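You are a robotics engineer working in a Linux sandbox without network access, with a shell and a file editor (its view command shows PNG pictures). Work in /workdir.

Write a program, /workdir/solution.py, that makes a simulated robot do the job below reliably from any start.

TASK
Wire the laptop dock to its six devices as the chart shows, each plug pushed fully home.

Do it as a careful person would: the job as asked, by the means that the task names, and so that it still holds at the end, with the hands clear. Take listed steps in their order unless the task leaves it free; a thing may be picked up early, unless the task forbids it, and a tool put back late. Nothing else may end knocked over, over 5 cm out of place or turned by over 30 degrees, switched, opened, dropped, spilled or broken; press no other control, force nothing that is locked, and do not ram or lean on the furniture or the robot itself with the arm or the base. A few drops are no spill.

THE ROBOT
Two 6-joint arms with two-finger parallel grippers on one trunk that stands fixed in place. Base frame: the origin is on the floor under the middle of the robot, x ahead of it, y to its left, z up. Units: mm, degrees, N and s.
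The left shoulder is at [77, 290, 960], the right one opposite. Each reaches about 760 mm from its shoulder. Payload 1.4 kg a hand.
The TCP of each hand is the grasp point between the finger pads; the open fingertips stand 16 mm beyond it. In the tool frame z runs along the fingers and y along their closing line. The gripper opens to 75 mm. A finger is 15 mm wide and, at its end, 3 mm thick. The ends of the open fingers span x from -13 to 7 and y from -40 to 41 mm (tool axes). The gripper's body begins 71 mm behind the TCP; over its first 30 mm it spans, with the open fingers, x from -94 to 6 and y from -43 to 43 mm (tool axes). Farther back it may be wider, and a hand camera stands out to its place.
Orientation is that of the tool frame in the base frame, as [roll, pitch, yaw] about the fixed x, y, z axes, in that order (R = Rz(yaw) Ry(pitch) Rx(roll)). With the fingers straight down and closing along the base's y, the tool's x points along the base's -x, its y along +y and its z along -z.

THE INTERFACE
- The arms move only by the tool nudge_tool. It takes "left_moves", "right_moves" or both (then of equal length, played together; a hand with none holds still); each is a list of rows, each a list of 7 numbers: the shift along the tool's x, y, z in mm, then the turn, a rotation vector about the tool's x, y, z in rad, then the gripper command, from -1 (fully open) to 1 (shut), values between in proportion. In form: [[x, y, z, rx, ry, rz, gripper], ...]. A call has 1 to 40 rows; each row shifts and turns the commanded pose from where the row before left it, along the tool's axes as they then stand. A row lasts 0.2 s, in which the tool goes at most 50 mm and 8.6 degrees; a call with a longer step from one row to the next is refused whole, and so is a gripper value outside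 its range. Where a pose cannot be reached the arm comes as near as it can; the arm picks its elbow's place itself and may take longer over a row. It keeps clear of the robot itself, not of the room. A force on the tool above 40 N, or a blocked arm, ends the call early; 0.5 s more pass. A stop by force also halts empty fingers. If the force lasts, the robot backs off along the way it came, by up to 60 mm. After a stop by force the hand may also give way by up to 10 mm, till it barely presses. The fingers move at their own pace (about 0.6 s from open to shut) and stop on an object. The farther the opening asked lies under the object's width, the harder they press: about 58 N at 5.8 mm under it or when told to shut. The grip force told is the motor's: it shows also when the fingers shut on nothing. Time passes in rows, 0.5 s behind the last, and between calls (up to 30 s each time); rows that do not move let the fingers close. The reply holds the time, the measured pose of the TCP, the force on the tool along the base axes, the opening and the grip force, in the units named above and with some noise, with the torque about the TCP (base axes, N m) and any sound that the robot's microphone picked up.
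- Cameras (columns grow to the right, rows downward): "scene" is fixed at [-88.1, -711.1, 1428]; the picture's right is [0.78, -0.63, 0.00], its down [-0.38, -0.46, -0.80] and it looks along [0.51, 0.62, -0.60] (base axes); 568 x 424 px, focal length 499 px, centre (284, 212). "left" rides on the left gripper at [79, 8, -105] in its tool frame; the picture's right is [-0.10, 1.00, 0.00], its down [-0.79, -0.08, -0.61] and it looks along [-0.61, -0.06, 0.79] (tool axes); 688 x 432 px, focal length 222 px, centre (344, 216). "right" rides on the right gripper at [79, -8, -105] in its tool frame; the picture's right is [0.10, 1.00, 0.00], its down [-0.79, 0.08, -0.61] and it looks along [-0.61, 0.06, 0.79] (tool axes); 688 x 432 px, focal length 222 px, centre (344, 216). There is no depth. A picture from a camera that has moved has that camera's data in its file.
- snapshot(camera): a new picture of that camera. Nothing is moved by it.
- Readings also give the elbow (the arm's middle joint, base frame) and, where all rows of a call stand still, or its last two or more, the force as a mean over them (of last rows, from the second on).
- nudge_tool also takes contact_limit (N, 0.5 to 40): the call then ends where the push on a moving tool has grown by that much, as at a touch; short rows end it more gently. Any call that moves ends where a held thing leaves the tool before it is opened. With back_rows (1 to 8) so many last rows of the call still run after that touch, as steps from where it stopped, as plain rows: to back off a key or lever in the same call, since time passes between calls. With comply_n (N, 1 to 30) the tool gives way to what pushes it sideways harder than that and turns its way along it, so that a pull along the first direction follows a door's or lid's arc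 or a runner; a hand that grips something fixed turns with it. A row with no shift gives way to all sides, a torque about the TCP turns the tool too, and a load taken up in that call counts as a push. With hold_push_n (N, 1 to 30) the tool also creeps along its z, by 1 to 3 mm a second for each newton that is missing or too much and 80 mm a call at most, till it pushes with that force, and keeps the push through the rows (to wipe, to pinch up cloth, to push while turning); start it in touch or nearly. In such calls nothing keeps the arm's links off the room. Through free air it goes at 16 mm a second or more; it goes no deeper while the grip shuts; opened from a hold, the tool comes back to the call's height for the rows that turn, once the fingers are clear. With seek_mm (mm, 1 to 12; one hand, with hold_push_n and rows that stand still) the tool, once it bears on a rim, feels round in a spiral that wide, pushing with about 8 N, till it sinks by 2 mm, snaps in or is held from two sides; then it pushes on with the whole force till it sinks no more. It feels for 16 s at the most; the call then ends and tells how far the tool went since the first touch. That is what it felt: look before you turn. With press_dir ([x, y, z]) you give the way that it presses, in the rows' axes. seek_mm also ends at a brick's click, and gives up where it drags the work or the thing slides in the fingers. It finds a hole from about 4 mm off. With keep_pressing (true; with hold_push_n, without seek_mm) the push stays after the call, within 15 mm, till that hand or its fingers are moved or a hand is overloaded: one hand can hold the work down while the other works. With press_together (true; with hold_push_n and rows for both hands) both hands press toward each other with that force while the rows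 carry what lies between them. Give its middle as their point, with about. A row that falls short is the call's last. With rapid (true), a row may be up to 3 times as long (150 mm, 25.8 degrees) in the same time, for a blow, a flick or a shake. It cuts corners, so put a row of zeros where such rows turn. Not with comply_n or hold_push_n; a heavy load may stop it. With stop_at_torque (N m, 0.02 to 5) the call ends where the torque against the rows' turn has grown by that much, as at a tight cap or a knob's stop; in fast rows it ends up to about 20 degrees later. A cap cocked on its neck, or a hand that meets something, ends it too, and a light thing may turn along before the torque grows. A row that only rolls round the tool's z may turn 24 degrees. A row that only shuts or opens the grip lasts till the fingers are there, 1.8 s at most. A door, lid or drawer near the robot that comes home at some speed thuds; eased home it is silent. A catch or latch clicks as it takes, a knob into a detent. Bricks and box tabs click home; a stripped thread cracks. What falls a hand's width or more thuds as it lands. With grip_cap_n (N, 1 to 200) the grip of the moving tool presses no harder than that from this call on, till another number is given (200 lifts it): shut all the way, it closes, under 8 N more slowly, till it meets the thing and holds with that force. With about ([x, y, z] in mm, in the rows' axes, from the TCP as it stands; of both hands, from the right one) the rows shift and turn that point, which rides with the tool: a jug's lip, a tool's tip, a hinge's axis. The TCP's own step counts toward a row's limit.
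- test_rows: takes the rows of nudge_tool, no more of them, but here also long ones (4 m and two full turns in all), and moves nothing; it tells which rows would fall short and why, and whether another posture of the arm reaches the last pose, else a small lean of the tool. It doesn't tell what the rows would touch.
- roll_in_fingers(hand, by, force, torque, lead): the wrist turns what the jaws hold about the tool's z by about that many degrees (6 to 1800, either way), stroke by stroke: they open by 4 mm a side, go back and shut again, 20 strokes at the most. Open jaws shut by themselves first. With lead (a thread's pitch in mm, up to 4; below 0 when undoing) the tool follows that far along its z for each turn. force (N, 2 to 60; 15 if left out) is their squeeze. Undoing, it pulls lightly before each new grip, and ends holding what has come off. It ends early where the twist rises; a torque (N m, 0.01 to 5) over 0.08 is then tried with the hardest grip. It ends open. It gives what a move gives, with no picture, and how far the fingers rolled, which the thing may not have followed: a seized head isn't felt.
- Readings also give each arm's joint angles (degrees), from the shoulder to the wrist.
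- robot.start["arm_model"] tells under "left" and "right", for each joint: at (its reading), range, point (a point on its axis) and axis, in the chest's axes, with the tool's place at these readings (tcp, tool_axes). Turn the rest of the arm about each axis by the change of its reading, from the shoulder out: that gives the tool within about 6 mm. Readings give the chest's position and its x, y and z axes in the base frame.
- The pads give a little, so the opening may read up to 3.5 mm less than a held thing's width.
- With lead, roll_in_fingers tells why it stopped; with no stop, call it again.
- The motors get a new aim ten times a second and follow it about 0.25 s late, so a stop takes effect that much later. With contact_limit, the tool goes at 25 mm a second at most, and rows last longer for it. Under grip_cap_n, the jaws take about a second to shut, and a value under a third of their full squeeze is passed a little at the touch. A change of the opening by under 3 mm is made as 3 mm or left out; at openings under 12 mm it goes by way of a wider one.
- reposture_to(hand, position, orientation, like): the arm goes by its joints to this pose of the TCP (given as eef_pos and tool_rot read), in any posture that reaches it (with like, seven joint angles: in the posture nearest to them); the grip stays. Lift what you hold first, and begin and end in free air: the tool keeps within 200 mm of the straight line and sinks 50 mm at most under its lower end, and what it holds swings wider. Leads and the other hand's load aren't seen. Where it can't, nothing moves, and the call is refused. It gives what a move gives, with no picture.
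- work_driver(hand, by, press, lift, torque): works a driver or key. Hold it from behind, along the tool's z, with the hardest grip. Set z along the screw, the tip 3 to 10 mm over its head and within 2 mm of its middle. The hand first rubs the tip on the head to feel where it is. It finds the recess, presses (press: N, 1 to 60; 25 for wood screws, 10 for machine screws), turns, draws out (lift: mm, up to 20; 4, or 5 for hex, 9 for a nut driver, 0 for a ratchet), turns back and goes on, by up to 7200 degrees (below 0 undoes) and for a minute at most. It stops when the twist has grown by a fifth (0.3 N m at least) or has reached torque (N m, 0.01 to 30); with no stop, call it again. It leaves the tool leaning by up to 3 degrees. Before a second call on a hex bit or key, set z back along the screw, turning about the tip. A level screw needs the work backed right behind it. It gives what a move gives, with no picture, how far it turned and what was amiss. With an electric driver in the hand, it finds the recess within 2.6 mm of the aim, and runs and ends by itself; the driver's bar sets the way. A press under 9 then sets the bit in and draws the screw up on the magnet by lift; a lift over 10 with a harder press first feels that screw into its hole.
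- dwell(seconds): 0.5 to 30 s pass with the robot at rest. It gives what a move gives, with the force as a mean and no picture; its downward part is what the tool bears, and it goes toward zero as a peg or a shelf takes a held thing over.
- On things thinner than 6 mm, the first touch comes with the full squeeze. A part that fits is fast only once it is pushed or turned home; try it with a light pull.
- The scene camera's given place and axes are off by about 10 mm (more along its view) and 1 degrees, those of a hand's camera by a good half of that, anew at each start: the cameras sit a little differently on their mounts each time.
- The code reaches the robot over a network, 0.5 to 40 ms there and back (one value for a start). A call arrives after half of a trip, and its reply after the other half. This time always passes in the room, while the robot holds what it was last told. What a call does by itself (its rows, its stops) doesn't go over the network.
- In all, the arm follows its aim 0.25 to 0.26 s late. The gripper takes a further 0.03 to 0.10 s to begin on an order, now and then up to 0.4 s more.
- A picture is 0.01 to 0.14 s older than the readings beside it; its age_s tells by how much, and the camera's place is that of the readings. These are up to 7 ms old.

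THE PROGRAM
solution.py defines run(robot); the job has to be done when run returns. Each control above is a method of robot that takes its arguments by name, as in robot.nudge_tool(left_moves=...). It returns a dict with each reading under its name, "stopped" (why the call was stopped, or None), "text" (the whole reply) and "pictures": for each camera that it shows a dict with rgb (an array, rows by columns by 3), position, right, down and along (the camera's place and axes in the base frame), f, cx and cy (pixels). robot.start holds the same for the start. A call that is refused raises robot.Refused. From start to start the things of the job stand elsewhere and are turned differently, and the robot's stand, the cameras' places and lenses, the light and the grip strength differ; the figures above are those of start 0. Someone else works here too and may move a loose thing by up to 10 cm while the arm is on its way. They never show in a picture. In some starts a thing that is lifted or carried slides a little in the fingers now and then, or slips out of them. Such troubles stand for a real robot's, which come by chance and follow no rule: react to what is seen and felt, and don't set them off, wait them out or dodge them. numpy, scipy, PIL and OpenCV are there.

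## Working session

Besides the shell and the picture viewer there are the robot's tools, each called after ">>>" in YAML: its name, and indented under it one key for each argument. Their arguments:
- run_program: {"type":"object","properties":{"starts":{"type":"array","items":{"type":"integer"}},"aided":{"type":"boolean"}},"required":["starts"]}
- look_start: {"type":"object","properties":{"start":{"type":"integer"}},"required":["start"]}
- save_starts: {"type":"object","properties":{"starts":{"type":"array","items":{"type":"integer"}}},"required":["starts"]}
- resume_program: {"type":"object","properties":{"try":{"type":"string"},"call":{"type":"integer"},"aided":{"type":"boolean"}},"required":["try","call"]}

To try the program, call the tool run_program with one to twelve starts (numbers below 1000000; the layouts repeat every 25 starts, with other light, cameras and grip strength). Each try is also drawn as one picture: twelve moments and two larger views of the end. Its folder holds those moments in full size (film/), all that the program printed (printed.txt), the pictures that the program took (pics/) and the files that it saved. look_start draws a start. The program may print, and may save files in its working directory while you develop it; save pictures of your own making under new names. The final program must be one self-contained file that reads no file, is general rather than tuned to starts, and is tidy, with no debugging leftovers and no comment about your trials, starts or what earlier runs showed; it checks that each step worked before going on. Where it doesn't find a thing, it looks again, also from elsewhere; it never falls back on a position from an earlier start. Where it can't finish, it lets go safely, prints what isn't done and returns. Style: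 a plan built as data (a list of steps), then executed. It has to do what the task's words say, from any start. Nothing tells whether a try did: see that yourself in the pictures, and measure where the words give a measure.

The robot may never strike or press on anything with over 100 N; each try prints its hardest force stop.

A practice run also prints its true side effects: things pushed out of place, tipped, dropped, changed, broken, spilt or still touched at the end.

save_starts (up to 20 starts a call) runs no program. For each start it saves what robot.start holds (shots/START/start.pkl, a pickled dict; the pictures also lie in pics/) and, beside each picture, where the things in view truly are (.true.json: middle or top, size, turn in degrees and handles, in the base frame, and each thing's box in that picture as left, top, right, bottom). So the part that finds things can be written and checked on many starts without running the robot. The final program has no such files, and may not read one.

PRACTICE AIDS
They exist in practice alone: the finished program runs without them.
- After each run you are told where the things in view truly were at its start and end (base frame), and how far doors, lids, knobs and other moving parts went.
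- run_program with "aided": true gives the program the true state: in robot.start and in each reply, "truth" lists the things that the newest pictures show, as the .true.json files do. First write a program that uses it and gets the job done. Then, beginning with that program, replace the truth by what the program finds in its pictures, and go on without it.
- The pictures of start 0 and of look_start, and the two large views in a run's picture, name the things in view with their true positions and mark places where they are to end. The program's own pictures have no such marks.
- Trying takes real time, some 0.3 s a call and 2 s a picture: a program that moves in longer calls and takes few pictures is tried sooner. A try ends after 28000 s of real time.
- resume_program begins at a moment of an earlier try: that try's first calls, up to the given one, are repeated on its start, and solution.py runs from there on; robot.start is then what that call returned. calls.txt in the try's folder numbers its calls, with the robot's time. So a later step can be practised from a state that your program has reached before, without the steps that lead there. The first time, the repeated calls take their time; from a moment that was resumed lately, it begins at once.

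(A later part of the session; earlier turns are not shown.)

```bash
cd /workdir; cat src/b_view.py
```

```text
# ---------------------------------------------------------------------------------------------- pictures

Fit = namedtuple("Fit", "twist cov share count")


def search(score, cov, tries=200, rounds=8, seed=0):
    """The twist with the best score under a prior of this covariance (cross-entropy method)."""
    rng = np.random.default_rng(seed)
    mean, root, info = np.zeros(6), np.linalg.cholesky(cov), inv(cov)
    for _ in range(rounds):
        twists = mean + rng.standard_normal((tries, 6)) @ root.T
        twists[0] = mean
        scores = score(twists)
        best = twists[np.argsort(0.002 * ((twists @ info) * twists).sum(1) - scores)[:tries // 8]]
        root = np.linalg.cholesky(0.9 * (best - mean).T @ (best - mean) / len(best) + 0.15 * root @ root.T)
        mean = best.mean(0)
    return mean, scores.max()


def hues(colours):
    root = np.sqrt(colours)
    return np.stack([root.mean(-1), 1.5 * (root[..., 0] - root[..., 1]), 1.5 * (root[..., 2] - root[..., 1])], -1)


class View:
    """A picture of a hand's camera. mount is the camera in the tool's frame, camera the same in the board's."""

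    def __init__(self, picture, mount, opening):
        self.image = cv2.GaussianBlur(np.asarray(picture["rgb"], np.float32), (0, 0), 0.6)
        self.image *= 120 / np.percentile(self.image[::4, ::4, 1], 70)
        self.f, self.centre = picture["f"], np.array([picture["cx"], picture["cy"]]) - 0.5
        self.mount, self.opening, self.camera, self.located = mount, opening, None, False
        self.hidden = np.ones(self.image.shape[:2], np.uint8)
        self.hidden[3:-3, 3:-3] = 0
        self.hide(inv(mount), grid((26, -94), (-52, 52), (-56, -100)))
        finger = np.array([(6, -0.7, 17.5), (-9, -0.7, 17), (6, 4, 17.5), (-9, 4, 17), (-72, 0, -55), (-72, 20, -55),
                           (14, -0.7, -55), (14, 30, -55), (6, 35, -66)]) + (0, opening / 2, 0)
        for side in (1, -1):
            self.hide(inv(mount), finger * (1, side, 1))

    def pixels(self, points):
        return points[..., :2] / np.maximum(points[..., 2:], 1) * self.f + self.centre

    def hide(self, T, corners):
        hull = cv2.convexHull(np.rint(self.pixels(carry(T, corners))).astype(np.int32))
        cv2.fillConvexPoly(self.hidden, hull, 1)

    def free(self, pixels):
        x, y = np.moveaxis(np.clip(pixels + 0.5, 0, np.array(self.hidden.shape[::-1]) - 1).astype(int), -1, 0)
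        return self.hidden[y, x] == 0

    def sample(self, pixels, image=None):
        flat = pixels.reshape(-1, pixels.shape[-2], 2).astype(np.float32)
        values = cv2.remap(self.image if image is None else image, flat[..., 0], flat[..., 1], cv2.INTER_LINEAR,
                           borderMode=cv2.BORDER_REPLICATE)
        return values.reshape(*pixels.shape[:-1], -1)

    def project(self, T, edges):
        """The edges' pixels, their directions there and the normals that point away from their tone."""
        at = self.pixels(carry(T, edges.points))
        along = self.pixels(carry(T, edges.points + 0.2 * edges.tangents)) - at
        along /= norm(along, axis=1)[:, None] + 1e-9
        return at, along, along[:, ::-1] * (-1, 1)

    def measure(self, T, edges, reach):
        """For each edge point: its normal, where along it the picture has that edge, and how clearly."""
        at, along, normal = self.project(T, edges)
        steps = np.arange(-reach - 1, reach + 1.01, 0.5)
        across = at[:, None] + normal[:, None] * steps[:, None]
        profile = sum(self.sample(across + k * along[:, None]) for k in (-1, 0, 1)) / 3
        slope, steps = ((profile[:, :-2] - profile[:, 2:]) * edges.tones[:, None]).sum(2), steps[1:-1]
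        inner = slope[:, 1:-1]
        peaks = (inner >= slope[:, 2:]) & (inner > slope[:, :-2]) & (inner > 0)
        scores = peaks * np.sqrt(abs(inner)) * np.exp(-(steps[1:-1] / reach) ** 2)
        rows, best = np.arange(len(at)), scores.argmax(1) + 1
        a, b, c = (slope[rows, best + k] for k in (-1, 0, 1))
        found = scores.max(1) > 0
        offset = found * (steps[best] + 0.25 * (a - c) / np.minimum(a - 2 * b + c, -1e-6))
        return normal, (normal * at).sum(1) + offset, found * np.clip((b - 2) / 8, 0, 1)

    def fit(self, T, edges, cov, start=np.zeros(6), reaches=(3, 2, 1.5)):
        """The twist that lays edges, given in the frame T (in the camera's), on those of the picture."""
        v, info = np.array(start, float), inv(cov)
        for reach in reaches:
            normal, target, clear = self.measure(T @ twist(v), edges, reach)
            for _ in range(4):
                trials = v + 0.01 * np.eye(7, 6, -1)
                misses = (self.pixels(carry_many(T, trials, edges.points)) * normal).sum(2) - target
                miss, slopes = misses[0], (misses[1:] - misses[0]) / 0.01
                weighted = slopes * (2 * clear * edges.weights / (1 + (miss / (0.3 * reach)) ** 2) ** 2)
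                cov = inv(weighted @ slopes.T + info)
                v -= cov @ (weighted @ miss + info @ v)
        hits = edges.weights * (clear > 0.2) * (abs(miss) < 0.8)
        return Fit(v, cov, hits.sum() / edges.weights.sum(), hits.sum())

    def search_outline(self, T, edges, cov, **effort):
        """A coarse twist for an outline of one tone."""
        normal = self.project(T, edges)[2]
        image = cv2.GaussianBlur(self.image @ np.float32(edges.tones[0]), (0, 0), 1.0)

        def score(twists):
            at = self.pixels(carry_many(T, twists, edges.points))
            return np.tanh((self.sample(at - 2 * normal, image) - self.sample(at + 2 * normal, image)) / 25).mean((1, 2))
        return search(score, cov, **effort)

    def search_board(self, to_camera, cov, blur, **effort):
        """A coarse twist of the board about the camera, from the colours of its faces."""
        points = carry(to_camera, PATCH_POINTS)
        seen = ((points[:, 2] > 30) & (abs(self.pixels(points) - self.centre) < 1.15 * self.centre).all(1)
                & ~behind_solids(PATCH_POINTS, inv(to_camera)[:3, 3]))
        if seen.sum() < 150:
            return np.zeros(6), 0.0
        keep = np.flatnonzero(seen)[::1 + seen.sum() // 600]
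        points, wanted = points[keep], hues(PATCH_COLOURS[keep])
        image = hues(cv2.GaussianBlur(self.image, (0, 0), blur)).astype(np.float32)

        def score(twists):
            at = self.pixels(carry_many(pose(), twists, points))
            free = self.free(at)[..., None]
            count = free.sum(1, keepdims=True) + 1e-6
            a, b = ((c - (c * free).sum(1, keepdims=True) / count) * free for c in (self.sample(at, image), wanted))
            likeness = (a * b).sum((1, 2)) / np.sqrt((a * a).sum((1, 2)) * (b * b).sum((1, 2)) + 1e-6)
            return likeness * np.minimum(1, count.ravel() / (0.4 * len(points)))
        return search(score, cov, **effort)

    def fit_board(self, to_camera, cov, start=np.zeros(6), reaches=(3, 2, 1.5)):
        """The exact twist of the board about the camera."""
        now = twist(start) @ to_camera
        eye, points = inv(now)[:3, 3], carry(now, BOARD_EDGES.points)
        facing = ((eye - BOARD_EDGES.points) * BOARD_FACES).sum(1) / norm(points, axis=1)
        seen = ((points[:, 2] > 30) & (facing > 0.12) & self.free(self.pixels(points))
                & ~behind_solids(BOARD_EDGES.points, eye))
        if seen.sum() < 60:
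            return Fit(start, cov, 0.0, 0.0)
        size = np.clip(self.f / norm(points, axis=1) * np.sqrt(abs(facing)), 0, 1)
        edges = BOARD_EDGES._replace(weights=BOARD_EDGES.weights * size).only(seen).carried(to_camera)
        return self.fit(pose(), edges, cov, start, reaches)

    def plug_outline(self, T, colour, rear=False):
        """The visible outline of a plug's body, or of its rear alone, at the pose T (in the camera's frame)."""
        lead = LEADS[colour]
        length, tint = lead.body[0], np.array(lead.tint)
        tone = contrast(tint, 0.85 * tint.mean() * (np.ptp(tint) > 0.3))
        corners = prism(-length, -length * rear, section(*lead.body[1:], lead.radius))
        ring = corners[cv2.convexHull(self.pixels(carry(T, corners)).astype(np.float32), returnPoints=False)[::-1, 0]]
        edges = Edges.join([Edges.line(a, b, tone, 1.2, min(1.0, norm(b - a) / 1.2))
                            for a, b in zip(ring, np.roll(ring, -1, 0))])
        at = self.pixels(carry(T, edges.points))
        boot = cv2.convexHull(self.pixels(carry(T, prism(-length - 25, -length, section(7, 7, 3.5)))).astype(np.float32))
        off_boot = np.array([cv2.pointPolygonTest(boot, (float(x), float(y)), True) < -1.5 for x, y in at])
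        return edges.only(off_boot & (self.free(at) | rear))

    def fit_plug(self, T, colour, cov, rear=False):
        """The twist of a plug that is expected at the pose T, within this covariance."""
        fit = Fit(np.zeros(6), cov, 0.0, 0.0)
        for count in range(3):
            edges = self.plug_outline(T @ twist(fit.twist), colour, rear)
            if len(edges.points) < 4:
                return fit._replace(share=0.0)
            if count:
                fit = self.fit(T, edges, cov, fit.twist)
            else:
                fit = fit._replace(twist=self.search_outline(T, edges, cov, tries=400, rounds=12)[0])
        return fit


class TableMap:
    """The table before the board as seen from above, a pixel a millimetre: where each lead's colour shows."""

    XS, YS = -np.arange(TABLE_DEPTH), np.arange(-TABLE_HALF_WIDTH, TABLE_HALF_WIDTH)

    def __init__(self, views):
        points, shape = grid(self.XS, self.YS, [6]), (len(self.XS), len(self.YS))
        total, weights = 0, 1e-9
        for view in views:
            seen = carry(inv(view.camera), points).reshape(*shape, 3)
            pixels = view.pixels(seen)
            free = (view.free(pixels) & (seen[..., 2] > 20)).astype(np.uint8)
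            weight = np.minimum(cv2.distanceTransform(free, cv2.DIST_L2, 3) / 15, 1) * (250 / norm(seen, axis=2)) ** 12
            total = total + self.tints(np.log(view.sample(pixels) + 8), free) * weight[..., None]
            weights = weights + weight
        tints, self.unseen = total / weights[..., None], np.float32(weights < 1e-6)
        self.shows = {colour: self.likeness(tints, np.array(lead.tint)) for colour, lead in LEADS.items()}
        self.shows["black"][:4] = self.shows["yellow"][:4] = 0
        coloured = cv2.dilate(np.max([self.shows[c] for c in LEADS if c != "black"], axis=0), np.ones((5, 5)))
        self.shows["black"] *= 1 - coloured * np.clip(2 + 2 * tints.mean(-1), 0, 1)
        self.leads = {colour: cv2.morphologyEx(shows, cv2.MORPH_TOPHAT, np.ones((15, 15))) if colour == "black" else shows
                      for colour, shows in self.shows.items()}  # without the broad shadows

    def tints(self, image, free):
        """A logarithmic picture less the bare table with its soft shadows and the board's shadow."""
        along = abs(self.YS) < PLANK[1, 1]
        clear = along & free[:26].all(0)
        if clear.sum() > 100:
            image[:25, along] -= np.median(image[:25, clear] - image[25, clear], axis=1, keepdims=True)
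        small, free = (cv2.resize(a, None, fx=0.5, fy=0.5, interpolation=cv2.INTER_AREA) for a in (image, np.float32(free)))
        table = np.median(small[free > 0], axis=0)
        for (wide, deep), leeway in (((30, 14), 0.5), ((14, 6), 0.3), ((9, 3), 0.2), ((6, 2), 0.15)):
            odd = cv2.dilate(norm(small - table, axis=2), np.ones((3, 3)))
            bare = (free / (1 + (odd / leeway) ** 4))[..., None]
            sums = cv2.GaussianBlur(np.dstack([small * bare, bare]), (0, 0), wide, sigmaY=deep)
            table = (sums[..., :3] + 0.02 * table) / (sums[..., 3:] + 0.02)
        return image - cv2.resize(table, image.shape[1::-1])

    @staticmethod
    def likeness(tints, tint):
        light = tints.mean(-1)
        chroma, wanted = tints - light[..., None], tint - tint.mean()
        strength = norm(chroma, axis=-1) + 1e-6
        if norm(wanted) > 0.2:
            amount = chroma @ wanted / (wanted @ wanted)
            match = np.minimum((amount * norm(wanted) / strength - 0.65) / 0.2, (tints.max(-1) + 0.55) / 0.3)
        elif tint.mean() > 0:
            amount, match = light / tint.mean(), 2.5 - strength / 0.16
        else:
            amount, match = tints.max(-1) / tint.max(), 3.5 - strength / 0.16
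        return (np.clip((amount - 0.2) / 0.45, 0, 1) * np.clip(match, 0, 1)).astype(np.float32)

    def at(self, image, points, beyond=0.0):
        rows, columns = (np.float32(a).reshape(-1, points.shape[-2]) for a in (-points[..., 0], points[..., 1] - self.YS[0]))
        return cv2.remap(image, columns, rows, cv2.INTER_LINEAR, borderValue=beyond).reshape(points.shape[:-1])

    def others(self, colour):
        return np.max([shows for c, shows in self.leads.items() if c != colour], axis=0)

    def neighbour(self, plug, colour):
        """The colour of a lead that lies on the plug or close by it, or None."""
        lead = LEADS[colour]
        length, side = lead.body[0], lead.body[1] / 2
        zone = grid(np.arange(-length - 22, lead.nose + 14), np.arange(-side - 10, side + 10), [0])
        ring = carry(plug, zone[(abs(zone[:, 1]) > side + 3.5) | (zone[:, 0] > lead.nose + 4) | (zone[:, 0] < -length - 4)])
        area, other = max(((self.at(shows, ring) > 0.75).sum(), c) for c, shows in self.leads.items() if c != colour)
        return other if area > 55 else None

    def buried(self, plug, colour):
        """Whether another lead lies over the plug's body."""
        length, width, _ = LEADS[colour].body
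        top = carry(plug, grid(np.arange(1 - length, -1), np.arange(1.5 - width / 2, width / 2 - 1), [0]))
        return (self.at(self.others(colour), top) > 0.6).sum() > 20

    def plugs(self, colour):
        """The likeliest poses of this colour's plugs on the table, with their scores, the best first."""
        lead, shows = LEADS[colour], self.shows[colour]
        length, width, height = lead.body
        across = np.linspace(-1, 1, 5)
        zones = [(grid(np.linspace(1 - length, -1, 9), across * (width / 2 - 1), [0]), 1.0),
                 (grid(np.linspace(-length, 0, 9), (-width / 2 - 3.5, width / 2 + 3.5), [0]), -0.6),
                 (grid(-length - np.linspace(4, 12, 4), (-7.5, 7.5), [0]), -0.25),
                 (grid(np.linspace(2.5, 5, 2), across * (width / 2 - 1), [0]), -0.3)]
        # The cable crosses each line behind the plug somewhere, and no line before it.
        lines = np.r_[-length - np.array([3, 9, 16, 24]), lead.nose + np.array([4, 10, 17, 25])]
        probes = np.vstack([grid(lines, np.linspace(-7.5, 7.5, 7), [0])] + [zone for zone, _ in zones]) + (length / 2, 0, 0)
        weights = np.concatenate([np.full(len(zone), weight / len(zone)) for zone, weight in zones])

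        def best(middle, trials):
            twists = np.c_[trials[:, :2] + middle[:2], np.zeros((len(trials), 3)), trials[:, 2] + middle[5]]
            values = self.at(shows, carry_many(pose(), twists, probes))
            scores = values[:, 56:] @ weights + values[:, :56].reshape(-1, 8, 7).max(2) @ np.repeat([0.1, -0.14], 4)
            return twists[scores.argmax()], scores.max()

        # Nor does it go on round a bend, under another lead or out of sight.
        bends = np.radians(np.linspace(-80, 80, 41))
        arcs = np.array([5, 11, 18, 26])[:, None, None] * np.c_[np.cos(bends), np.sin(bends), 0 * bends]
        going_on = np.max([shows, 0.5 * self.unseen, 0.7 * self.others(colour)], axis=0)
        mass, found = cv2.GaussianBlur(shows, (0, 0), width / 2.5), []
        for _ in range(14):
            row, column = np.unravel_index(mass.argmax(), mass.shape)
            cv2.circle(mass, (int(column), int(row)), 18, 0, -1)
            middle, _ = best(np.r_[-row, self.YS[column], 0, 0, 0, 0], grid(*[range(-8, 9, 2)] * 2, range(0, 360, 12)))
            middle, score = best(middle, grid(*[np.arange(-2, 2.1, 0.7)] * 2, range(-10, 11, 2)))
            plug = shifted(twist(middle), (0, 0, height / 2)) @ pose(at=(length / 2, 0, 0))
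            found.append((score - 0.5 * self.at(going_on, np.minimum(carry(plug, arcs), (-1, np.inf, 0)), 0.5).max(1).min(), plug))
        distinct = []
        for score, plug in sorted(found, key=lambda pair: -pair[0]):
            if all(norm(carry(inv(other) @ plug, (-length / 2, 0, 0)) + (length / 2, 0, 0)) > 16 for _, other in distinct):
                distinct.append((score, plug))
        return distinct
```

```bash
cd /workdir; cat src/c_arm.py; cat xdev.py; cat sq.sh; cat sl.py
```

```text
# ---------------------------------------------------------------------------------------------- the arms

JOINTS = [0, 1, 3, 4, 5, 6]
FRICTION = np.array([0.25, 0.8, 0.6, 0.4, 0.45, 0.3])  # how far each joint trails its aim
SHAKE = FRICTION * (1, 1, -1, 1, 1, 1)
STIFFNESS = np.array([80, 80, 80, 10, 10, 10.0])  # N m a radian
MOST_BIAS = np.array([0.8, 0.8, 0.8, 2.5, 2.5, 2.5])  # how far a cable's pull may bend each joint
FULL_OPENING, SAFE_HEIGHT = 75.0, 110.0
SHOULDER, UPPER_ARM, FOREARM, ELBOW_KINK, WRIST_LINK = (20.0, 40.9), 264.0, 252.2, 13.8, 73.9
WRIST = np.array([-44.0, 0, -166.4, 1])  # in the tool's frame
# The spread of an arm's errors: joint zeros, place of the base, seat of the camera, sag of three joints.
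ERROR_SPREAD = spread(1, 1, 1.5, 3.5, 2.5, 2.5, 15, 15, 15, 1, 1, 1, 0.4, 0.4, 0.4, 0.6, 0.4, 0.4)
BOARD_GUESS, BOARD_SPREAD = (540, -40, 740), (60, 80, 5)  # x, y and heading of a board within the arms' reach


class Stuck(Exception):
    """A step didn't work."""


class Arm:
    """An arm and its camera. It learns how far it lies off its readings from each picture that shows the board."""

    def __init__(self, robot, side):
        self.robot, self.side, self.sign = robot, side, 1 if side == "left" else -1
        model = robot.start["arm_model"][side]
        chest = pose(np.array(robot.start["chest axes"]).T, robot.start["chest position"])
        self.rest, self.limits = np.array(model["at"])[JOINTS], np.array(model["range"])[JOINTS]
        self.limits = self.limits + (3.0, -3.0)
        self.limits[2, 0] = ELBOW_KINK + 3
        self.pivots = carry(chest, model["point"])[JOINTS]
        self.axes = np.array(model["axis"])[JOINTS] @ chest[:3, :3].T
        self.axes /= norm(self.axes, axis=1)[:, None]
        self.rest_tool = chest @ pose(Rotation.from_matrix(np.array(model["tool_axes"]).T).as_matrix(), model["tcp"])
        self.to_board, self.errors, self.doubt = inv(pose(at=BOARD_GUESS)), np.zeros(18), ERROR_SPREAD.copy()
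        self.local, self.local_q = np.zeros(6), self.rest
        self.sounds = []
        self.read(robot.start)
        self.aim, self.grip, self.bias = self.q.copy(), -1.0, np.zeros(6)
        picture = robot.start["pictures"][side]
        axes = Rotation.from_matrix(np.array([picture[k] for k in ("right", "down", "along")]).T).as_matrix()
        self.mount = inv(self.forward(self.q)[0]) @ pose(axes, picture["position"])

    # -- kinematics

    def forward(self, q):
        """The tool in the robot's base frame and its Jacobian, per degree."""
        T, pivots, axes = pose(), np.empty((6, 3)), np.empty((6, 3))
        for i, angle in enumerate(np.radians(q - self.rest)):
            pivots[i], axes[i] = carry(T, self.pivots[i]), T[:3, :3] @ self.axes[i]
            turn = cv2.Rodrigues(self.axes[i] * angle)[0]
            T = T @ pose(turn, self.pivots[i] - turn @ self.pivots[i])
        T = T @ self.rest_tool
        return T, np.vstack([np.radians(np.cross(axes, T[:3, 3] - pivots).T), axes.T])

    def model(self, q, errors):
        """The tool in the board's frame for these readings, and its Jacobian in that frame."""
        T, J = self.forward(q)
        lever = (J[2] - np.radians(120) * np.cross(J[3:].T, T[:3, 2])[:, 2]) / np.radians(400)
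        T, J = self.forward(q + errors[:6] + lever * np.r_[0, errors[15:], 0, 0])
        turn = self.to_board[:3, :3]
        return self.to_board @ shifted(T, errors[6:9]) @ twist(errors[9:15]), np.vstack([turn @ J[:3], turn @ J[3:]])

    def placing(self, q):
        """As the model, but near the posture of the last picture with what that picture showed besides."""
        T, J = self.model(q, self.errors)
        return T @ twist(self.local * np.clip(2 - abs(q - self.local_q).max() / 10, 0, 1)), J

    def solve(self, goal, q):
        """The readings that bring the tool to the goal, or as near as the joints allow, its place before its turn."""
        weights = np.diag([3.0, 3, 3, 1, 1, 1])
        for _ in range(25):
            T, J = self.placing(q)
            miss = np.r_[goal[:3, 3] - T[:3, 3], untwist(goal @ inv(T))[3:]]
            step = lsq_linear(np.vstack([weights @ J, 0.05 * np.eye(6)]), np.r_[weights @ miss, np.zeros(6)],
                              self.limits.T - q, method="bvls").x
            q = q + step / max(1, abs(step).max() / 15)
            if abs(step).max() < 0.01:
                break
        return q

    def posture(self, goals):
        """The rough readings for one goal or many, with the elbow up; beyond its reach the arm is straight."""
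        T = inv(self.to_board) @ goals
        wrist = (T @ WRIST)[..., :3] - self.pivots[0] - self.errors[6:9]
        bearing = np.arctan2(wrist[..., 1], wrist[..., 0])
        cos, sin = np.cos(bearing)[..., None], np.sin(bearing)[..., None]
        outward, across = cos * T[..., 0, :3] + sin * T[..., 1, :3], cos * T[..., 1, :3] - sin * T[..., 0, :3]
        pitch = np.arctan2(outward[..., 2], T[..., 2, 2]) % (2 * np.pi)
        out = norm(wrist[..., :2], axis=-1) - SHOULDER[0] - WRIST_LINK * np.sin(pitch)
        up = wrist[..., 2] - SHOULDER[1] - WRIST_LINK * np.cos(pitch)
        elbow = np.arccos(np.clip((out ** 2 + up ** 2 - UPPER_ARM ** 2 - FOREARM ** 2) / (2 * UPPER_ARM * FOREARM), -1, 1))
        shoulder = np.arctan2(out, up) - np.arctan2(FOREARM * np.sin(elbow), UPPER_ARM + FOREARM * np.cos(elbow))
        angles = [-self.sign * bearing, shoulder, elbow, pitch - shoulder - elbow, self.sign * np.arcsin(across[..., 2]),
                  self.sign * np.arctan2(-across[..., 0], across[..., 1])]
        return np.degrees(np.stack(angles, -1)) + (0, 0, ELBOW_KINK, -ELBOW_KINK, 90, 0) - self.errors[:6]

    def reaches(self, goals, elbow=25):
        """Whether the tool gets to each goal with the elbow bent this much, and clear of the trunk and the other arm."""
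        q, T = self.posture(goals), inv(self.to_board) @ goals
        camera, wrist = T @ self.mount[:, 3], T @ WRIST
        return (((q > self.limits[:, 0] + 6) & (q < self.limits[:, 1] - 6)).all(-1) & (q[..., 2] > elbow)
                & (camera[..., 0] > 170) & (self.sign * wrist[..., 1] > -200))

    @property
    def tool(self):
        return self.placing(self.q)[0]

    def read(self, reply):
        rough = np.array(reply[self.side + "_joint angles"])[JOINTS]
        turn = Rotation.from_euler("xyz", reply[self.side + "_tool_rot"], degrees=True).as_matrix()
        T, J = self.forward(rough)
        miss = np.r_[reply[self.side + "_eef_pos"] - T[:3, 3], untwist(pose(turn) @ inv(T))[3:]]
        weighted = J.T / np.array([0.1, 0.1, 0.1, 0.05, 0.05, 0.05]) ** 2
        self.q = rough + np.linalg.solve(weighted @ J + np.eye(6) / 0.06 ** 2, weighted @ miss)
        self.opening = reply[self.side + "_gripper_width"]
        self.force = self.to_board[:3, :3] @ reply[self.side + "_ft_force"]
        self.sounds += [line for line in reply["text"].splitlines() if line.startswith("heard")]
        self.reply = reply

    def heard(self, sound):
        """Whether this sound came since it was last asked for."""
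        before, self.sounds = self.sounds, [line for line in self.sounds if sound not in line]
        return before != self.sounds

    # -- motion

    def set_opening(self, opening):
        self.grip = float(np.clip(1 - 2 * opening / FULL_OPENING, -1, 1))

    def take_stock(self):
        """Makes the pose that the arm has its aim. Rows only add to the aim, so it has to be known exactly."""
        read = {key: [float(v) for v in self.reply["%s_%s" % (self.side, key)]] for key in ("eef_pos", "tool_rot", "joint angles")}
        self.aim = self.q.copy()
        with suppress(self.robot.Refused):
            self.read(self.robot.reposture_to(hand=self.side, position=read["eef_pos"], orientation=read["tool_rot"],
                                              like=read["joint angles"]))

    def rows(self, before, aim, rapid):
        """The rows from one joint aim to the next, each with the aim that it ends at."""
        step = untwist(inv(self.forward(before)[0]) @ self.forward(aim)[0])
        if max(norm(step[:3]) / 49, norm(step[3:]) / 8.4) < (3 if rapid else 1):
            return [([*map(float, step[:3]), *map(float, np.radians(step[3:])), self.grip], aim)]
        return self.rows(before, (before + aim) / 2, rapid) + self.rows((before + aim) / 2, aim, rapid)

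    def play(self, aims, rapid=False):
        """Runs through joint aims, one a row. Returns why it stopped early, or None."""
        steps = [step for pair in zip([self.aim] + aims, aims) for step in self.rows(*pair, rapid)]
        for first in range(0, len(steps), 40):
            rows, aims = zip(*steps[first:first + 40])
            try:
                self.read(self.robot.nudge_tool(**{self.side + "_moves": list(rows)}, rapid=rapid))
            except self.robot.Refused as refusal:
                return str(refusal)
            self.aim, stopped = aims[-1], self.reply["stopped"]
            if stopped:
                self.read(self.robot.dwell(seconds=0.8))
                self.take_stock()
                return stopped
        return None

    def route(self, goals, speed):
        """Joint readings along straight lines through the goals."""
        route, here = [self.q], self.tool
        for goal in goals:
            headings = np.array([heading_of(T @ hand((0, 0, 0))) for T in (here, goal)])
            start, end = (placed((0, 0, 0), -h) @ pose(T[:3, :3]) for h, T in zip(headings, (here, goal)))
            shift, swing, nod = goal[:3, 3] - here[:3, 3], headings[1] - headings[0], untwist(inv(start) @ end)
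            count = int(max(norm(shift) / speed, np.hypot(swing, norm(nod)) / 7)) + 1
            for part in np.arange(1, count + 1) / count:
                between = placed(here[:3, 3] + part * shift, headings[0] + part * swing) @ start @ twist(part * nod)
                route.append(self.solve(between, route[-1]))
            here = goal
        return route[1:]

    def move(self, *goals, speed=30, shake=False, settle=False):
        """Moves through the goals and returns how far each joint then trails. A slight shake, on the way or dying
        away at the end, frees the joints of friction."""
        route = self.route(goals, speed)
        ahead = FRICTION * np.clip(np.diff([self.q] + route, axis=0) / 0.3, -1, 1)
        offsets = [0.3 * a + SHAKE * (-1) ** i for i, a in enumerate(ahead)] if shake else list(0.7 * ahead)
        if settle:
            offsets[-1:] = [SHAKE * size * (-1) ** i for i, size in enumerate(np.linspace(1.9, 0.7, 7))]
        if shake or settle:
            offsets.append(0)
        route += route[-1:] * (len(offsets) - len(route))
        stopped = self.play([q + self.bias + offset for q, offset in zip(route, offsets)])
        if stopped:
            raise Stuck(stopped)
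        return route[-1] - self.q

    def hover(self, goal, speed=15, within=2.5):
        """Comes to rest this near the goal, in free air."""
        for _ in range(3):
            miss = self.move(goal, speed=speed, settle=True)
            self.bias = np.clip(self.bias + miss - 0.6 * np.clip(miss, -0.3, 0.3), -MOST_BIAS, MOST_BIAS)
            log("hover", self.tool[:3, 3] - goal[:3, 3], self.bias)
            if norm(self.tool[:3, 3] - goal[:3, 3]) < within:
                break

    def rise(self):
        """Lifts the hand off the table; where something is above it, it draws away from the board first."""
        self.bias = np.zeros(6)
        for back in (0, 30, 60):
            if self.tool[2, 3] < 60:
                with suppress(Stuck):
                    self.move(*(shifted(self.tool, (-back, 0, up)) for up in (0, 75 - self.tool[2, 3])), speed=20)

    def travel(self, goal, opening=None):
        """Goes to the goal at a safe height."""
        self.rise()
        if opening is not None:
            self.set_opening(opening)
        over = [shifted(T, (min(0, -90 - T[0, 3]) if T[2, 3] < 90 else 0, 0, max(0, SAFE_HEIGHT - T[2, 3])))
                for T in (self.tool, goal)]
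        self.move(*over, goal, speed=42)

    def bend(self, q, force, at):
        """How far the aims must lie beyond these readings to exert a force at a point (both in the board's frame)."""
        T, J = self.placing(q)
        moment = np.cross(at - T[:3, 3], force)
        return np.degrees((np.degrees(J[:3]).T @ force + J[3:].T @ moment) / 1000 / STIFFNESS)

    def open_to(self, opening):
        self.set_opening(opening)
        self.play([self.aim])

    # -- sight

    def snapshot(self):
        view = View(self.robot.snapshot(camera=self.side)["pictures"][self.side], self.mount, self.opening)
        view.camera = self.tool @ self.mount
        return view

    def calibrate(self, view):
        """Finds how the camera sits on the hand from the outline of the open fingers."""
        to_camera, edges = inv(self.mount), finger_edges(view.opening)
        cov = spread(6, 4, 6, 0.4, 0.4, 0.4)
        start, _ = view.search_outline(to_camera, edges, cov, tries=600, rounds=12)
        fit = view.fit(to_camera, edges, cov, start, (4, 3, 2, 1.5))
        if fit.share < 0.6:
            return False
        self.mount = inv(to_camera @ twist(fit.twist))
        return True

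    def locate(self, view, least=0.62):
        """Finds the camera's pose from the board in its picture, and learns the arm's errors from that."""
        camera = self.model(self.q, self.errors)[0] @ self.mount
        slopes = np.array([untwist(inv(self.model(self.q, self.errors + 0.01 * unit)[0] @ self.mount) @ camera)
                           for unit in np.eye(18)]).T / 0.01
        cov = slopes @ self.doubt @ slopes.T + spread(0.8, 0.8, 0.8, 0.25, 0.25, 0.25)
        to_camera, lost = inv(camera), np.trace(cov[:3, :3]) > 30 ** 2
        fit = view.fit_board(to_camera, cov, untwist(inv(view.camera) @ camera), (4, 3, 2, 1.5))
        for seed in range(6 if lost else 2):
            if fit.share > 0.8 or not (lost or fit.count):
                break
            start, _ = view.search_board(to_camera, 2 * cov + spread(2, 2, 2, 0.6, 0.6, 0.6), 3 if lost else 1.5,
                                         tries=600 if lost else 200, rounds=22 if lost else 10, seed=seed)
            fit = max(fit, view.fit_board(to_camera, cov, start, (6, 4, 3, 2, 1.5)), key=lambda f: f.count * f.share)
        view.fit_of_board = fit
        if fit.share < least or fit.count < 25:
            return False
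        view.camera, view.located = camera @ inv(twist(fit.twist)), True
        gain = self.doubt @ slopes.T @ inv(cov)
        self.errors = self.errors + gain @ fit.twist
        self.doubt = self.doubt - gain @ (cov - fit.cov) @ gain.T + 2e-4 * ERROR_SPREAD
        self.local = untwist(inv(self.model(self.q, self.errors)[0]) @ view.camera @ inv(self.mount))
        self.local_q = self.q
        return True

    def look(self):
        view = self.snapshot()
        self.locate(view)
        return view

    def forget(self):
        self.errors, self.doubt, self.local = np.zeros(18), ERROR_SPREAD.copy(), np.zeros(6)

    def find_board(self, view):
        """Finds the board anywhere before the robot and makes it the arm's frame."""
        self.forget()
        self.doubt[[6, 7, 0], [6, 7, 0]] += np.square(BOARD_SPREAD)
        if not self.locate(view, least=0.8):
            return False
        seen, read = view.camera @ inv(self.mount), self.forward(self.q)[0]
        self.to_board = placed((0, 0, -BOARD_GUESS[2]), wrap(heading_of(seen) - heading_of(read)))
        self.to_board[:2, 3] = (seen[:3, 3] - carry(self.to_board, read[:3, 3]))[:2]
        self.forget()
        self.doubt[[6, 7, 0], [6, 7, 0]] *= 3
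        return self.locate(view, least=0.8)


import pickle, glob, copy, traceback, time
np.set_printoptions(precision=1, suppress=True, linewidth=200)
class Spy:
    def __init__(s, robot, n=0):
        s.r, s.n, s.start, s.Refused, s.t = robot, n, robot.start, robot.Refused, 0
    def __getattr__(s, k):
        f = getattr(s.r, k)
        def g(**kw):
            rep = f(**kw); s.n += 1; s.t = rep.get('time', s.t)
            if rep.get('truth'): s.truth = rep['truth']
            t = rep.get('text', '')
            if k != 'snapshot' and (rep.get('stopped') or 'heard' in t): note('   !', [l for l in t.split('\n') if not l.startswith(('left', 'right', 'chest', 'time'))])
            return rep
        return g
VIEWS, OUT, SPY = open('log.pkl', 'wb'), open('log.txt', 'w') if __name__ != 'core' else None, [None]
def show(T):
    return '(%.1f %.1f %.1f | r%.1f p%.1f y%.1f)' % (*T[:3, 3], *Rotation.from_matrix(T[:3, :3]).as_euler('xyz', degrees=True))
def note(*a):
    print('[%d %.0fs]' % (SPY[0].n, SPY[0].t), *a, file=OUT, flush=True)
def keep(tag, side, view, **kw):
    pickle.dump(dict(tag=tag, side=side, n=SPY[0].n, jpg=cv2.imencode('.jpg', np.clip(view.image, 0, 255).astype(np.uint8), [cv2.IMWRITE_JPEG_QUALITY, 96, cv2.IMWRITE_JPEG_SAMPLING_FACTOR, cv2.IMWRITE_JPEG_SAMPLING_FACTOR_444])[1], f=view.f, centre=view.centre, mount=view.mount, opening=view.opening, camera=view.camera, located=view.located, **kw), VIEWS)
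def truth(arm, colour, P):
    T = SPY[0].__dict__.get('truth')
    T = [t for t in (T.get('things') if isinstance(T, dict) else T) or [] if t['name'] == colour + ' plug']
    if not T: return ''
    B = SPY[0].__dict__.setdefault('B', arm.to_board)
    t = min(T, key=lambda t: norm(carry(B, t['centre']) - P[:3, 3]))
    return 'TRUE %s y%s t%s' % (carry(B, t['centre']), t.get('yaw', 0) + 90, t.get('tilt'))
def log(tag, *a):
    if a and isinstance(a[0], Arm):
        arm, view, colour, P, fit = a; b = view.fit_of_board
        keep(tag, arm.side, view, P=P, colour=colour, tool=arm.tool)
        note(tag, colour, show(P), fit and 'share %.2f/%.0f d %s' % (fit.share, fit.count, fit.twist), 'board %.2f/%.0f %s' % (b.share, b.count, b.twist), 'open %.1f' % arm.opening, truth(arm, colour, P))
    else:
        note(tag, *[show(x) if getattr(x, 'shape', 0) == (4, 4) else '%s %s' % (x.arm.side, show(x.grip @ hand((0, 0, 0)))) if isinstance(x, Way) else '%.2f' % x if isinstance(x, float) else ' '.join('%s>%s' % tuple(s) for s in x) if isinstance(x, list) else x for x in a])
_init = TableMap.__init__
def init_(s, views, *a):
    _init(s, views, *a)
    for v in views: keep('survey', '', v, hidden=np.packbits(v.hidden))
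    note('survey', ['%.2f' % v.fit_of_board.share for v in views])
TableMap.__init__ = init_
_connect = Job.do
def connect_(job, *a):
    d = dict(job.__dict__); d.pop('robot'); d['table'] = d['load'] = None; d['troubles'] = {}; d['arms'] = [{k: v for k, v in x.__dict__.items() if k not in ('robot', 'reply')} for x in job.arms]
    pickle.dump(d, open('state_%d.pkl' % SPY[0].n, 'wb')); note('=== STEP', *a[0])
    return _connect(job, *a)
Job.do = connect_
def restore(folder, n):
    d = pickle.load(open('/workdir/runs/%s/state_%d.pkl' % (folder, n), 'rb')); SPY[0].n = n
    job = Job.__new__(Job); job.snagged = set(); job.ajar, job.load, job.troubles, job.surveys = set(), None, {}, 0; job.__dict__.update(d); job.robot = SPY[0]; job.arms = []
    for x in d['arms']:
        a = Arm.__new__(Arm); a.sounds = []; x.pop('heard', 0); a.__dict__.update(x); a.local = untwist(a.local) if a.local.ndim == 2 else a.local; a.robot = SPY[0]; job.arms.append(a)
    return job
_run = run
def run(robot):
    SPY[0] = Spy(robot)
    try: (globals().get('experiment') or _run)(SPY[0])
    except Exception: note(traceback.format_exc()); raise
    finally:
        VIEWS.close(); note('end')
#!/bin/bash
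# sq.sh RUN START [from] [to] : very compact log
python3 sl.py runs/$1_start$2/log.txt | sed -E 's/ o\([^)]*\)/o/g; s/ H\([^)]*\) MISS/ M/g; s/ H\(([0-9.]+)[^)]*\)/ H\1/g; s/ \.[0-9][0-9]//g; s/ d\([^,]*,[^,]*,([^)]*)\)/ d\1/g; s/ P0\([^)]*\)/p/g; s/\/[0-9]+ / /g; s/ h[0-9]+//g' | cut -c1-${5:-330} | sed -n "${3:-1},${4:-99}p"
import sys,re
f=sys.argv[1]; out=''
for l in open(f):
    m=re.match(r'\[(\d+) (\d+)s\] +(\S+) ?(.*)',l)
    if not m:
        if len(sys.argv)>2: out+='\n'+l.rstrip()[:160]
        continue
    n,t,tag,r=m.groups(); b=[','.join(x.split()) for x in re.findall(r'\[([^\]]*)\]',r)]
    sh=re.search(r'share (\S+)',r)
    if tag=='===': out+='\n[%s %ss] %s:'%(n,t,r[5:])
    elif tag=='offer': out+=' o(%s)'%b[1]
    elif tag=='lean': out+=' P%s(%s)'%(r.split()[0],b[0].split(',')[0]) if r.split()[0]!='0.50' else ''
    elif tag=='hand': out+=' H(%s %s)'%(sh[1],','.join(b[0].split(',')[i] for i in (0,1,2,4)))
    elif tag=='gap': out+=' G(%s %s)'%(sh[1],b[0].split(',')[0])
    elif tag=='down': out+=' d(%s)'%b[0]
    elif tag=='shut': out+=' s'+r
    elif tag=='sight': out+=' '+sh[1].split('/')[0][1:]
    elif tag=='survey': out+=' S%d'%(r.count(',')+1)
    elif tag=='connect': out+=' @(%s)'%','.join('%.0f'%float(x) for x in re.search(r'\((\S+) (\S+) .*? y(\S+)\)',r).groups())+(' '+re.search(r'(left|right|None)',r)[1][0].upper())
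    elif tag=='aside': out+=' ASIDE(%s)'%','.join('%.0f'%float(x) for x in re.findall(r'\((\S+) (\S+) [^)]*? y(\S+)\)',r)[-1])
    elif tag=='!': out+=' !'+re.sub(r"[\[\]']|heard: |stops so far: \d+,? ?|; the commanded.*",'',r)[:170]
    elif tag=='hover': out+=' h%.0f'%sum(float(x)**2 for x in b[0].split(','))**.5
    elif tag=='missed': out+=' MISS'
    elif tag=='plan': out+='\nPLAN '+r
    else: out+=' <%s %s>'%(tag,r[:110]) if tag!='end' else '\n[%s %ss] end'%(n,t)
out=re.sub(r',? ?the hardest at \d+ N|(, )*stopped in row \d+ \((left|right) hand\): |\(the readings[^>]*','',out).replace('the arm was blocked','B').replace('the force on the tool passed its limit at','F')
print(out)
```

```bash
cd /workdir; ./sq.sh 021 7 1 60 420; echo; echo ------; ./sq.sh 021 2 1 60 330
```

```text
 S4
PLAN yellow>router red>screen white>dock blue>dock black>dock green>dock yellow>dock red>dock white>card reader blue>backup drive green>speaker black>power supply
[25 35s] yellow router: S1 @(-77,-69,102) N ASIDE(-80,27,30) d-0.4 s0.00 S1 @(-75,27,46) L d-0. s-0.20 H0.80oooooo P13(-10.8)p P22(-8.3) !B P29(-8.6) !B P33(-7.4) !B P36(-7.1) !F 40 N >
[81 123s] yellow router: G(0.93 -4.) P22(-2.1) !snapB P29(0.4) G(0.83 -0.1)
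[96 141s] red screen: S1 <after yellow>dock>
[99 146s] yellow dock: S1 <after green>dock>
[101 148s] green dock: S1 @(-147,-38,80) R d1.3 s-1.00 H0.80o P13(-6.9) !snap P22(-0.9) G(0.61 -0.2)
[122 180s] yellow dock: S1 @(-106,-28,-74) L d0.6 s0.00 H0.89oooooo P13(-10.4) P22(-10.5) P29(-10.1) P33(-10.2) !B P36(-10.9) !F 40 N >
[156 236s] yellow dock: G(0.76 -5.3) !snap P22(1.1) G(0.84 0.)
[167 249s] red screen: S1 @(-130,24,-92) N ASIDE(-80,36,-45) d0.3 s-0.30 S1 @(-81,30,-52) R d-0.2 s-0.50 H0.87oo P13(-5.4) !snap P22(-1.4) G(0.96 -0.3)
[208 318s] white dock: S1 @(-4,92,76) N <rake [ 2.9 -2.2  3.3] [-0.3 -1.   4.7]> S1 @(-10,91,104) N <rake [ 3.1 -2.1  1.2] [ 2.2 -2.9  0.6]> S1 @(-60,99,92) R d11.6 d3.8 d4.1 <stuck the fingers didn't close on the white plug alone>
[257 404s] white dock: S8 <after blue>dock>
[277 428s] blue dock: S1 @(-66,-30,-76) L d0.9 s-0.60 H1.00oo P13(-3.6) !snap P22(-0.7) G(0.96 0.3)
[301 468s] white dock: S1 @(-61,98,102) N <drag (-53.1 -25.3 0.0 | r0.0 p0.0 y92.0) [-36.9 -47.3  -0. ] [-0.7 -5.8  1.6] 0.00> S1 @(-59,96,98) N ASIDE(-110,72,105) d2.3 s-0.90 S1 @(-105,69,104) R d-1. s-1.00 H0.78oooooo P13(-9.1)p Moooooo P13(-3.)p Moooooo P13(-2.5)p Moooooo P13(-2.5)p Moo P13(-1.4)p Moooo P13(-0.8)p Moooooo <stuck something keeps the white plug off its socket>
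[411 760s] white dock: S4 @(-41,-38,2) R d-1.9 s-0.90 H0.75oooooo <stuck something keeps the white plug off its socket>
[449 839s] black dock: S1 @(-160,69,-96) L d0.9 s-0.50 H0.67oooo P13(-2.8) !snap P22(0.7) G(0.67 0.4)
[474 881s] red dock: S1 @(-136,37,80) R d-2. s-0.70 H1.00oooo P13(-9.)p M !F 40 N >
[507 944s] red dock: S8 @(-70,-83,10) R d-0.2 s-0.50 H0.67o P13(-4.8) !snap P22(-0.5) G(0.93 0.4)
[544 991s] blue backup drive: S1 <after black>power supply>
[547 996s] black power supply: S1 @(-179,420,96) L d1. s-0.40 H0.92oo P13(-2.6) !snap P22(1.1) G(0.90 0.2)
[568 1028s] blue backup drive: S1 @(-102,209,128) R d0.2 s-5.90 d4.6 <stuck the blue plug isn't where it was>
[592 1070s] blue backup drive: S4 @(-106,215,124) R d0.7 s-0.60 H0.80oooooo P13(-5.3)p !snap P22(-1.) G(0.74 -0.3)
[626 1127s] green speaker: S1 @(-198,-408,-104) R d0.3 s-1.10 H1.00oo P13(-6.1) !snap P22(-1.3) G(0.70 -0.4) S8
PLAN white>dock white>card reader
[664 1180s] white dock: S1 @(-61,2,20) R d2.3 s-1.10 H0.92ooo P13(-8.3)p !snap P22(-3.9) G(0.97 0.4)
[688 1216s] white card reader: S1 @(-8,-300,-56) N <drag (-57.7 -222.0 0.0 | r0.0 p0.0 y-66.0) [-59.7   6.3  -0. ] [-1.4 -1.1 -0.2] 2.10> S1 @(-50,-276,-34) N <rake [ 0.4  0.7 -0.6] [-2.6 -0.4  4.2]> S1 @(-93,-290,-52) R d-0.2 s-1.00 H0.78oooooo <stuck something keeps the white plug off its socket>
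[734 1314s] white card reader: S4 @(-40,-222,-14) R d-0.7 s-0.60 H0.50oooooo <stuck something keeps the white plug off its socket>
[768 1374s] white card reader: !F 42 N > !F 45 N 

------
 S4
PLAN yellow>router red>screen black>dock green>dock yellow>dock red>dock blue>dock white>dock blue>backup drive white>card reader green>speaker black>power supply
[25 34s] yellow router: S1 @(-113,-46,86) N ASIDE(-80,62,45) d1.7 s0.20 S1 @(-78,64,54) L d1.1 s0.20 H0.91o P13(-10.2)p P22(-10.6) !B P29(-8.8) !B P33(-8.8) !B P36(-8.9) !F 40 N >
[73 109s] yellow router: G(0.61 -5.8) P22(-3.9) !B P29(-4.1) !B P33(-3.1) !B P36(-2.2) !snapB P36(1.1) G(0.86 0.)
[96 137s] red screen: S1 @(-121,9,-86) N ASIDE(-80,9,-45) d0.5 s-0.20 S1 @(-78,9,-48) R d0.3 s-0.40 H1.00ooo P13(-2.9) !snap P22(1.1) G(1.00 0.)
[137 204s] black dock: S1 @(-195,33,-72) L d2.4 s-0.40 H0.75oooooo P13(-4.3)p P22(-3.9) !snap P29(0.5) G(0.68 -0.3)
[165 252s] green dock: S1 @(-182,-12,90) R d1.8 s-1.00 H0.80o P13(-4.2) !snap P22(0.9) G(0.72 -0.9)
[188 290s] yellow dock: S1 @(-154,-37,-96) L d1.5 s-0.20 H0.90oooooo P13(-9.4)p P22(-7.2) P29(-7.2) !F 40 N >
[225 348s] yellow dock: G(0.73 -5.3) !snap P22(1.5) G(0.90 -0.3)
[236 360s] red dock: S1 @(-136,58,102) R d0.6 s-0.40 H1.00ooooo P13(-3.) !snap P22(1.7) G(0.97 1.)
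[265 412s] blue dock: S1 @(-47,53,-88) N <drag (-46.3 142.7 0.0 | r0.0 p0.0 y-108.0) [-58.5  13.5  -0. ] [ 1.  -1.  -0.4] 1.90> S1 S8 @(-64,66,-68) L d0.4 s-0.40 H0.50oooooo P13(-10.5)p Moooooo P13(-7.)p Moooooo P13(-7.7)p Mooooo P13(-6.9)p Mooooo P13(-6.9)p Moo P13(-7.6)p Moooooo P13(-6.4)p Mooooo P13(-7.6)p M <stuck the blue p
[379 652s] blue dock: S4 @(-39,7,-28) R d-1. s-0.20 H1.00oooooo P13(-7.9)p Moooo P13(-3.8) !snap P22(-0.5) G(0.79 0.1)
[422 730s] white dock: S1 @(-54,-10,86) R d-0.5 s-0.70 H1.00oooooo P13(-9.7)p Mo P13(-6.4)p Moooooo P13(-3.4)p !snap P22(-0.2) G(0.90 0.5)
[465 816s] blue backup drive: S1 @(-70,344,78) L d0.6 s0.00 H1.00ooo P13(-7.2)p P22(-6.) !B P29(-4.1) !snapF 40 N 
```

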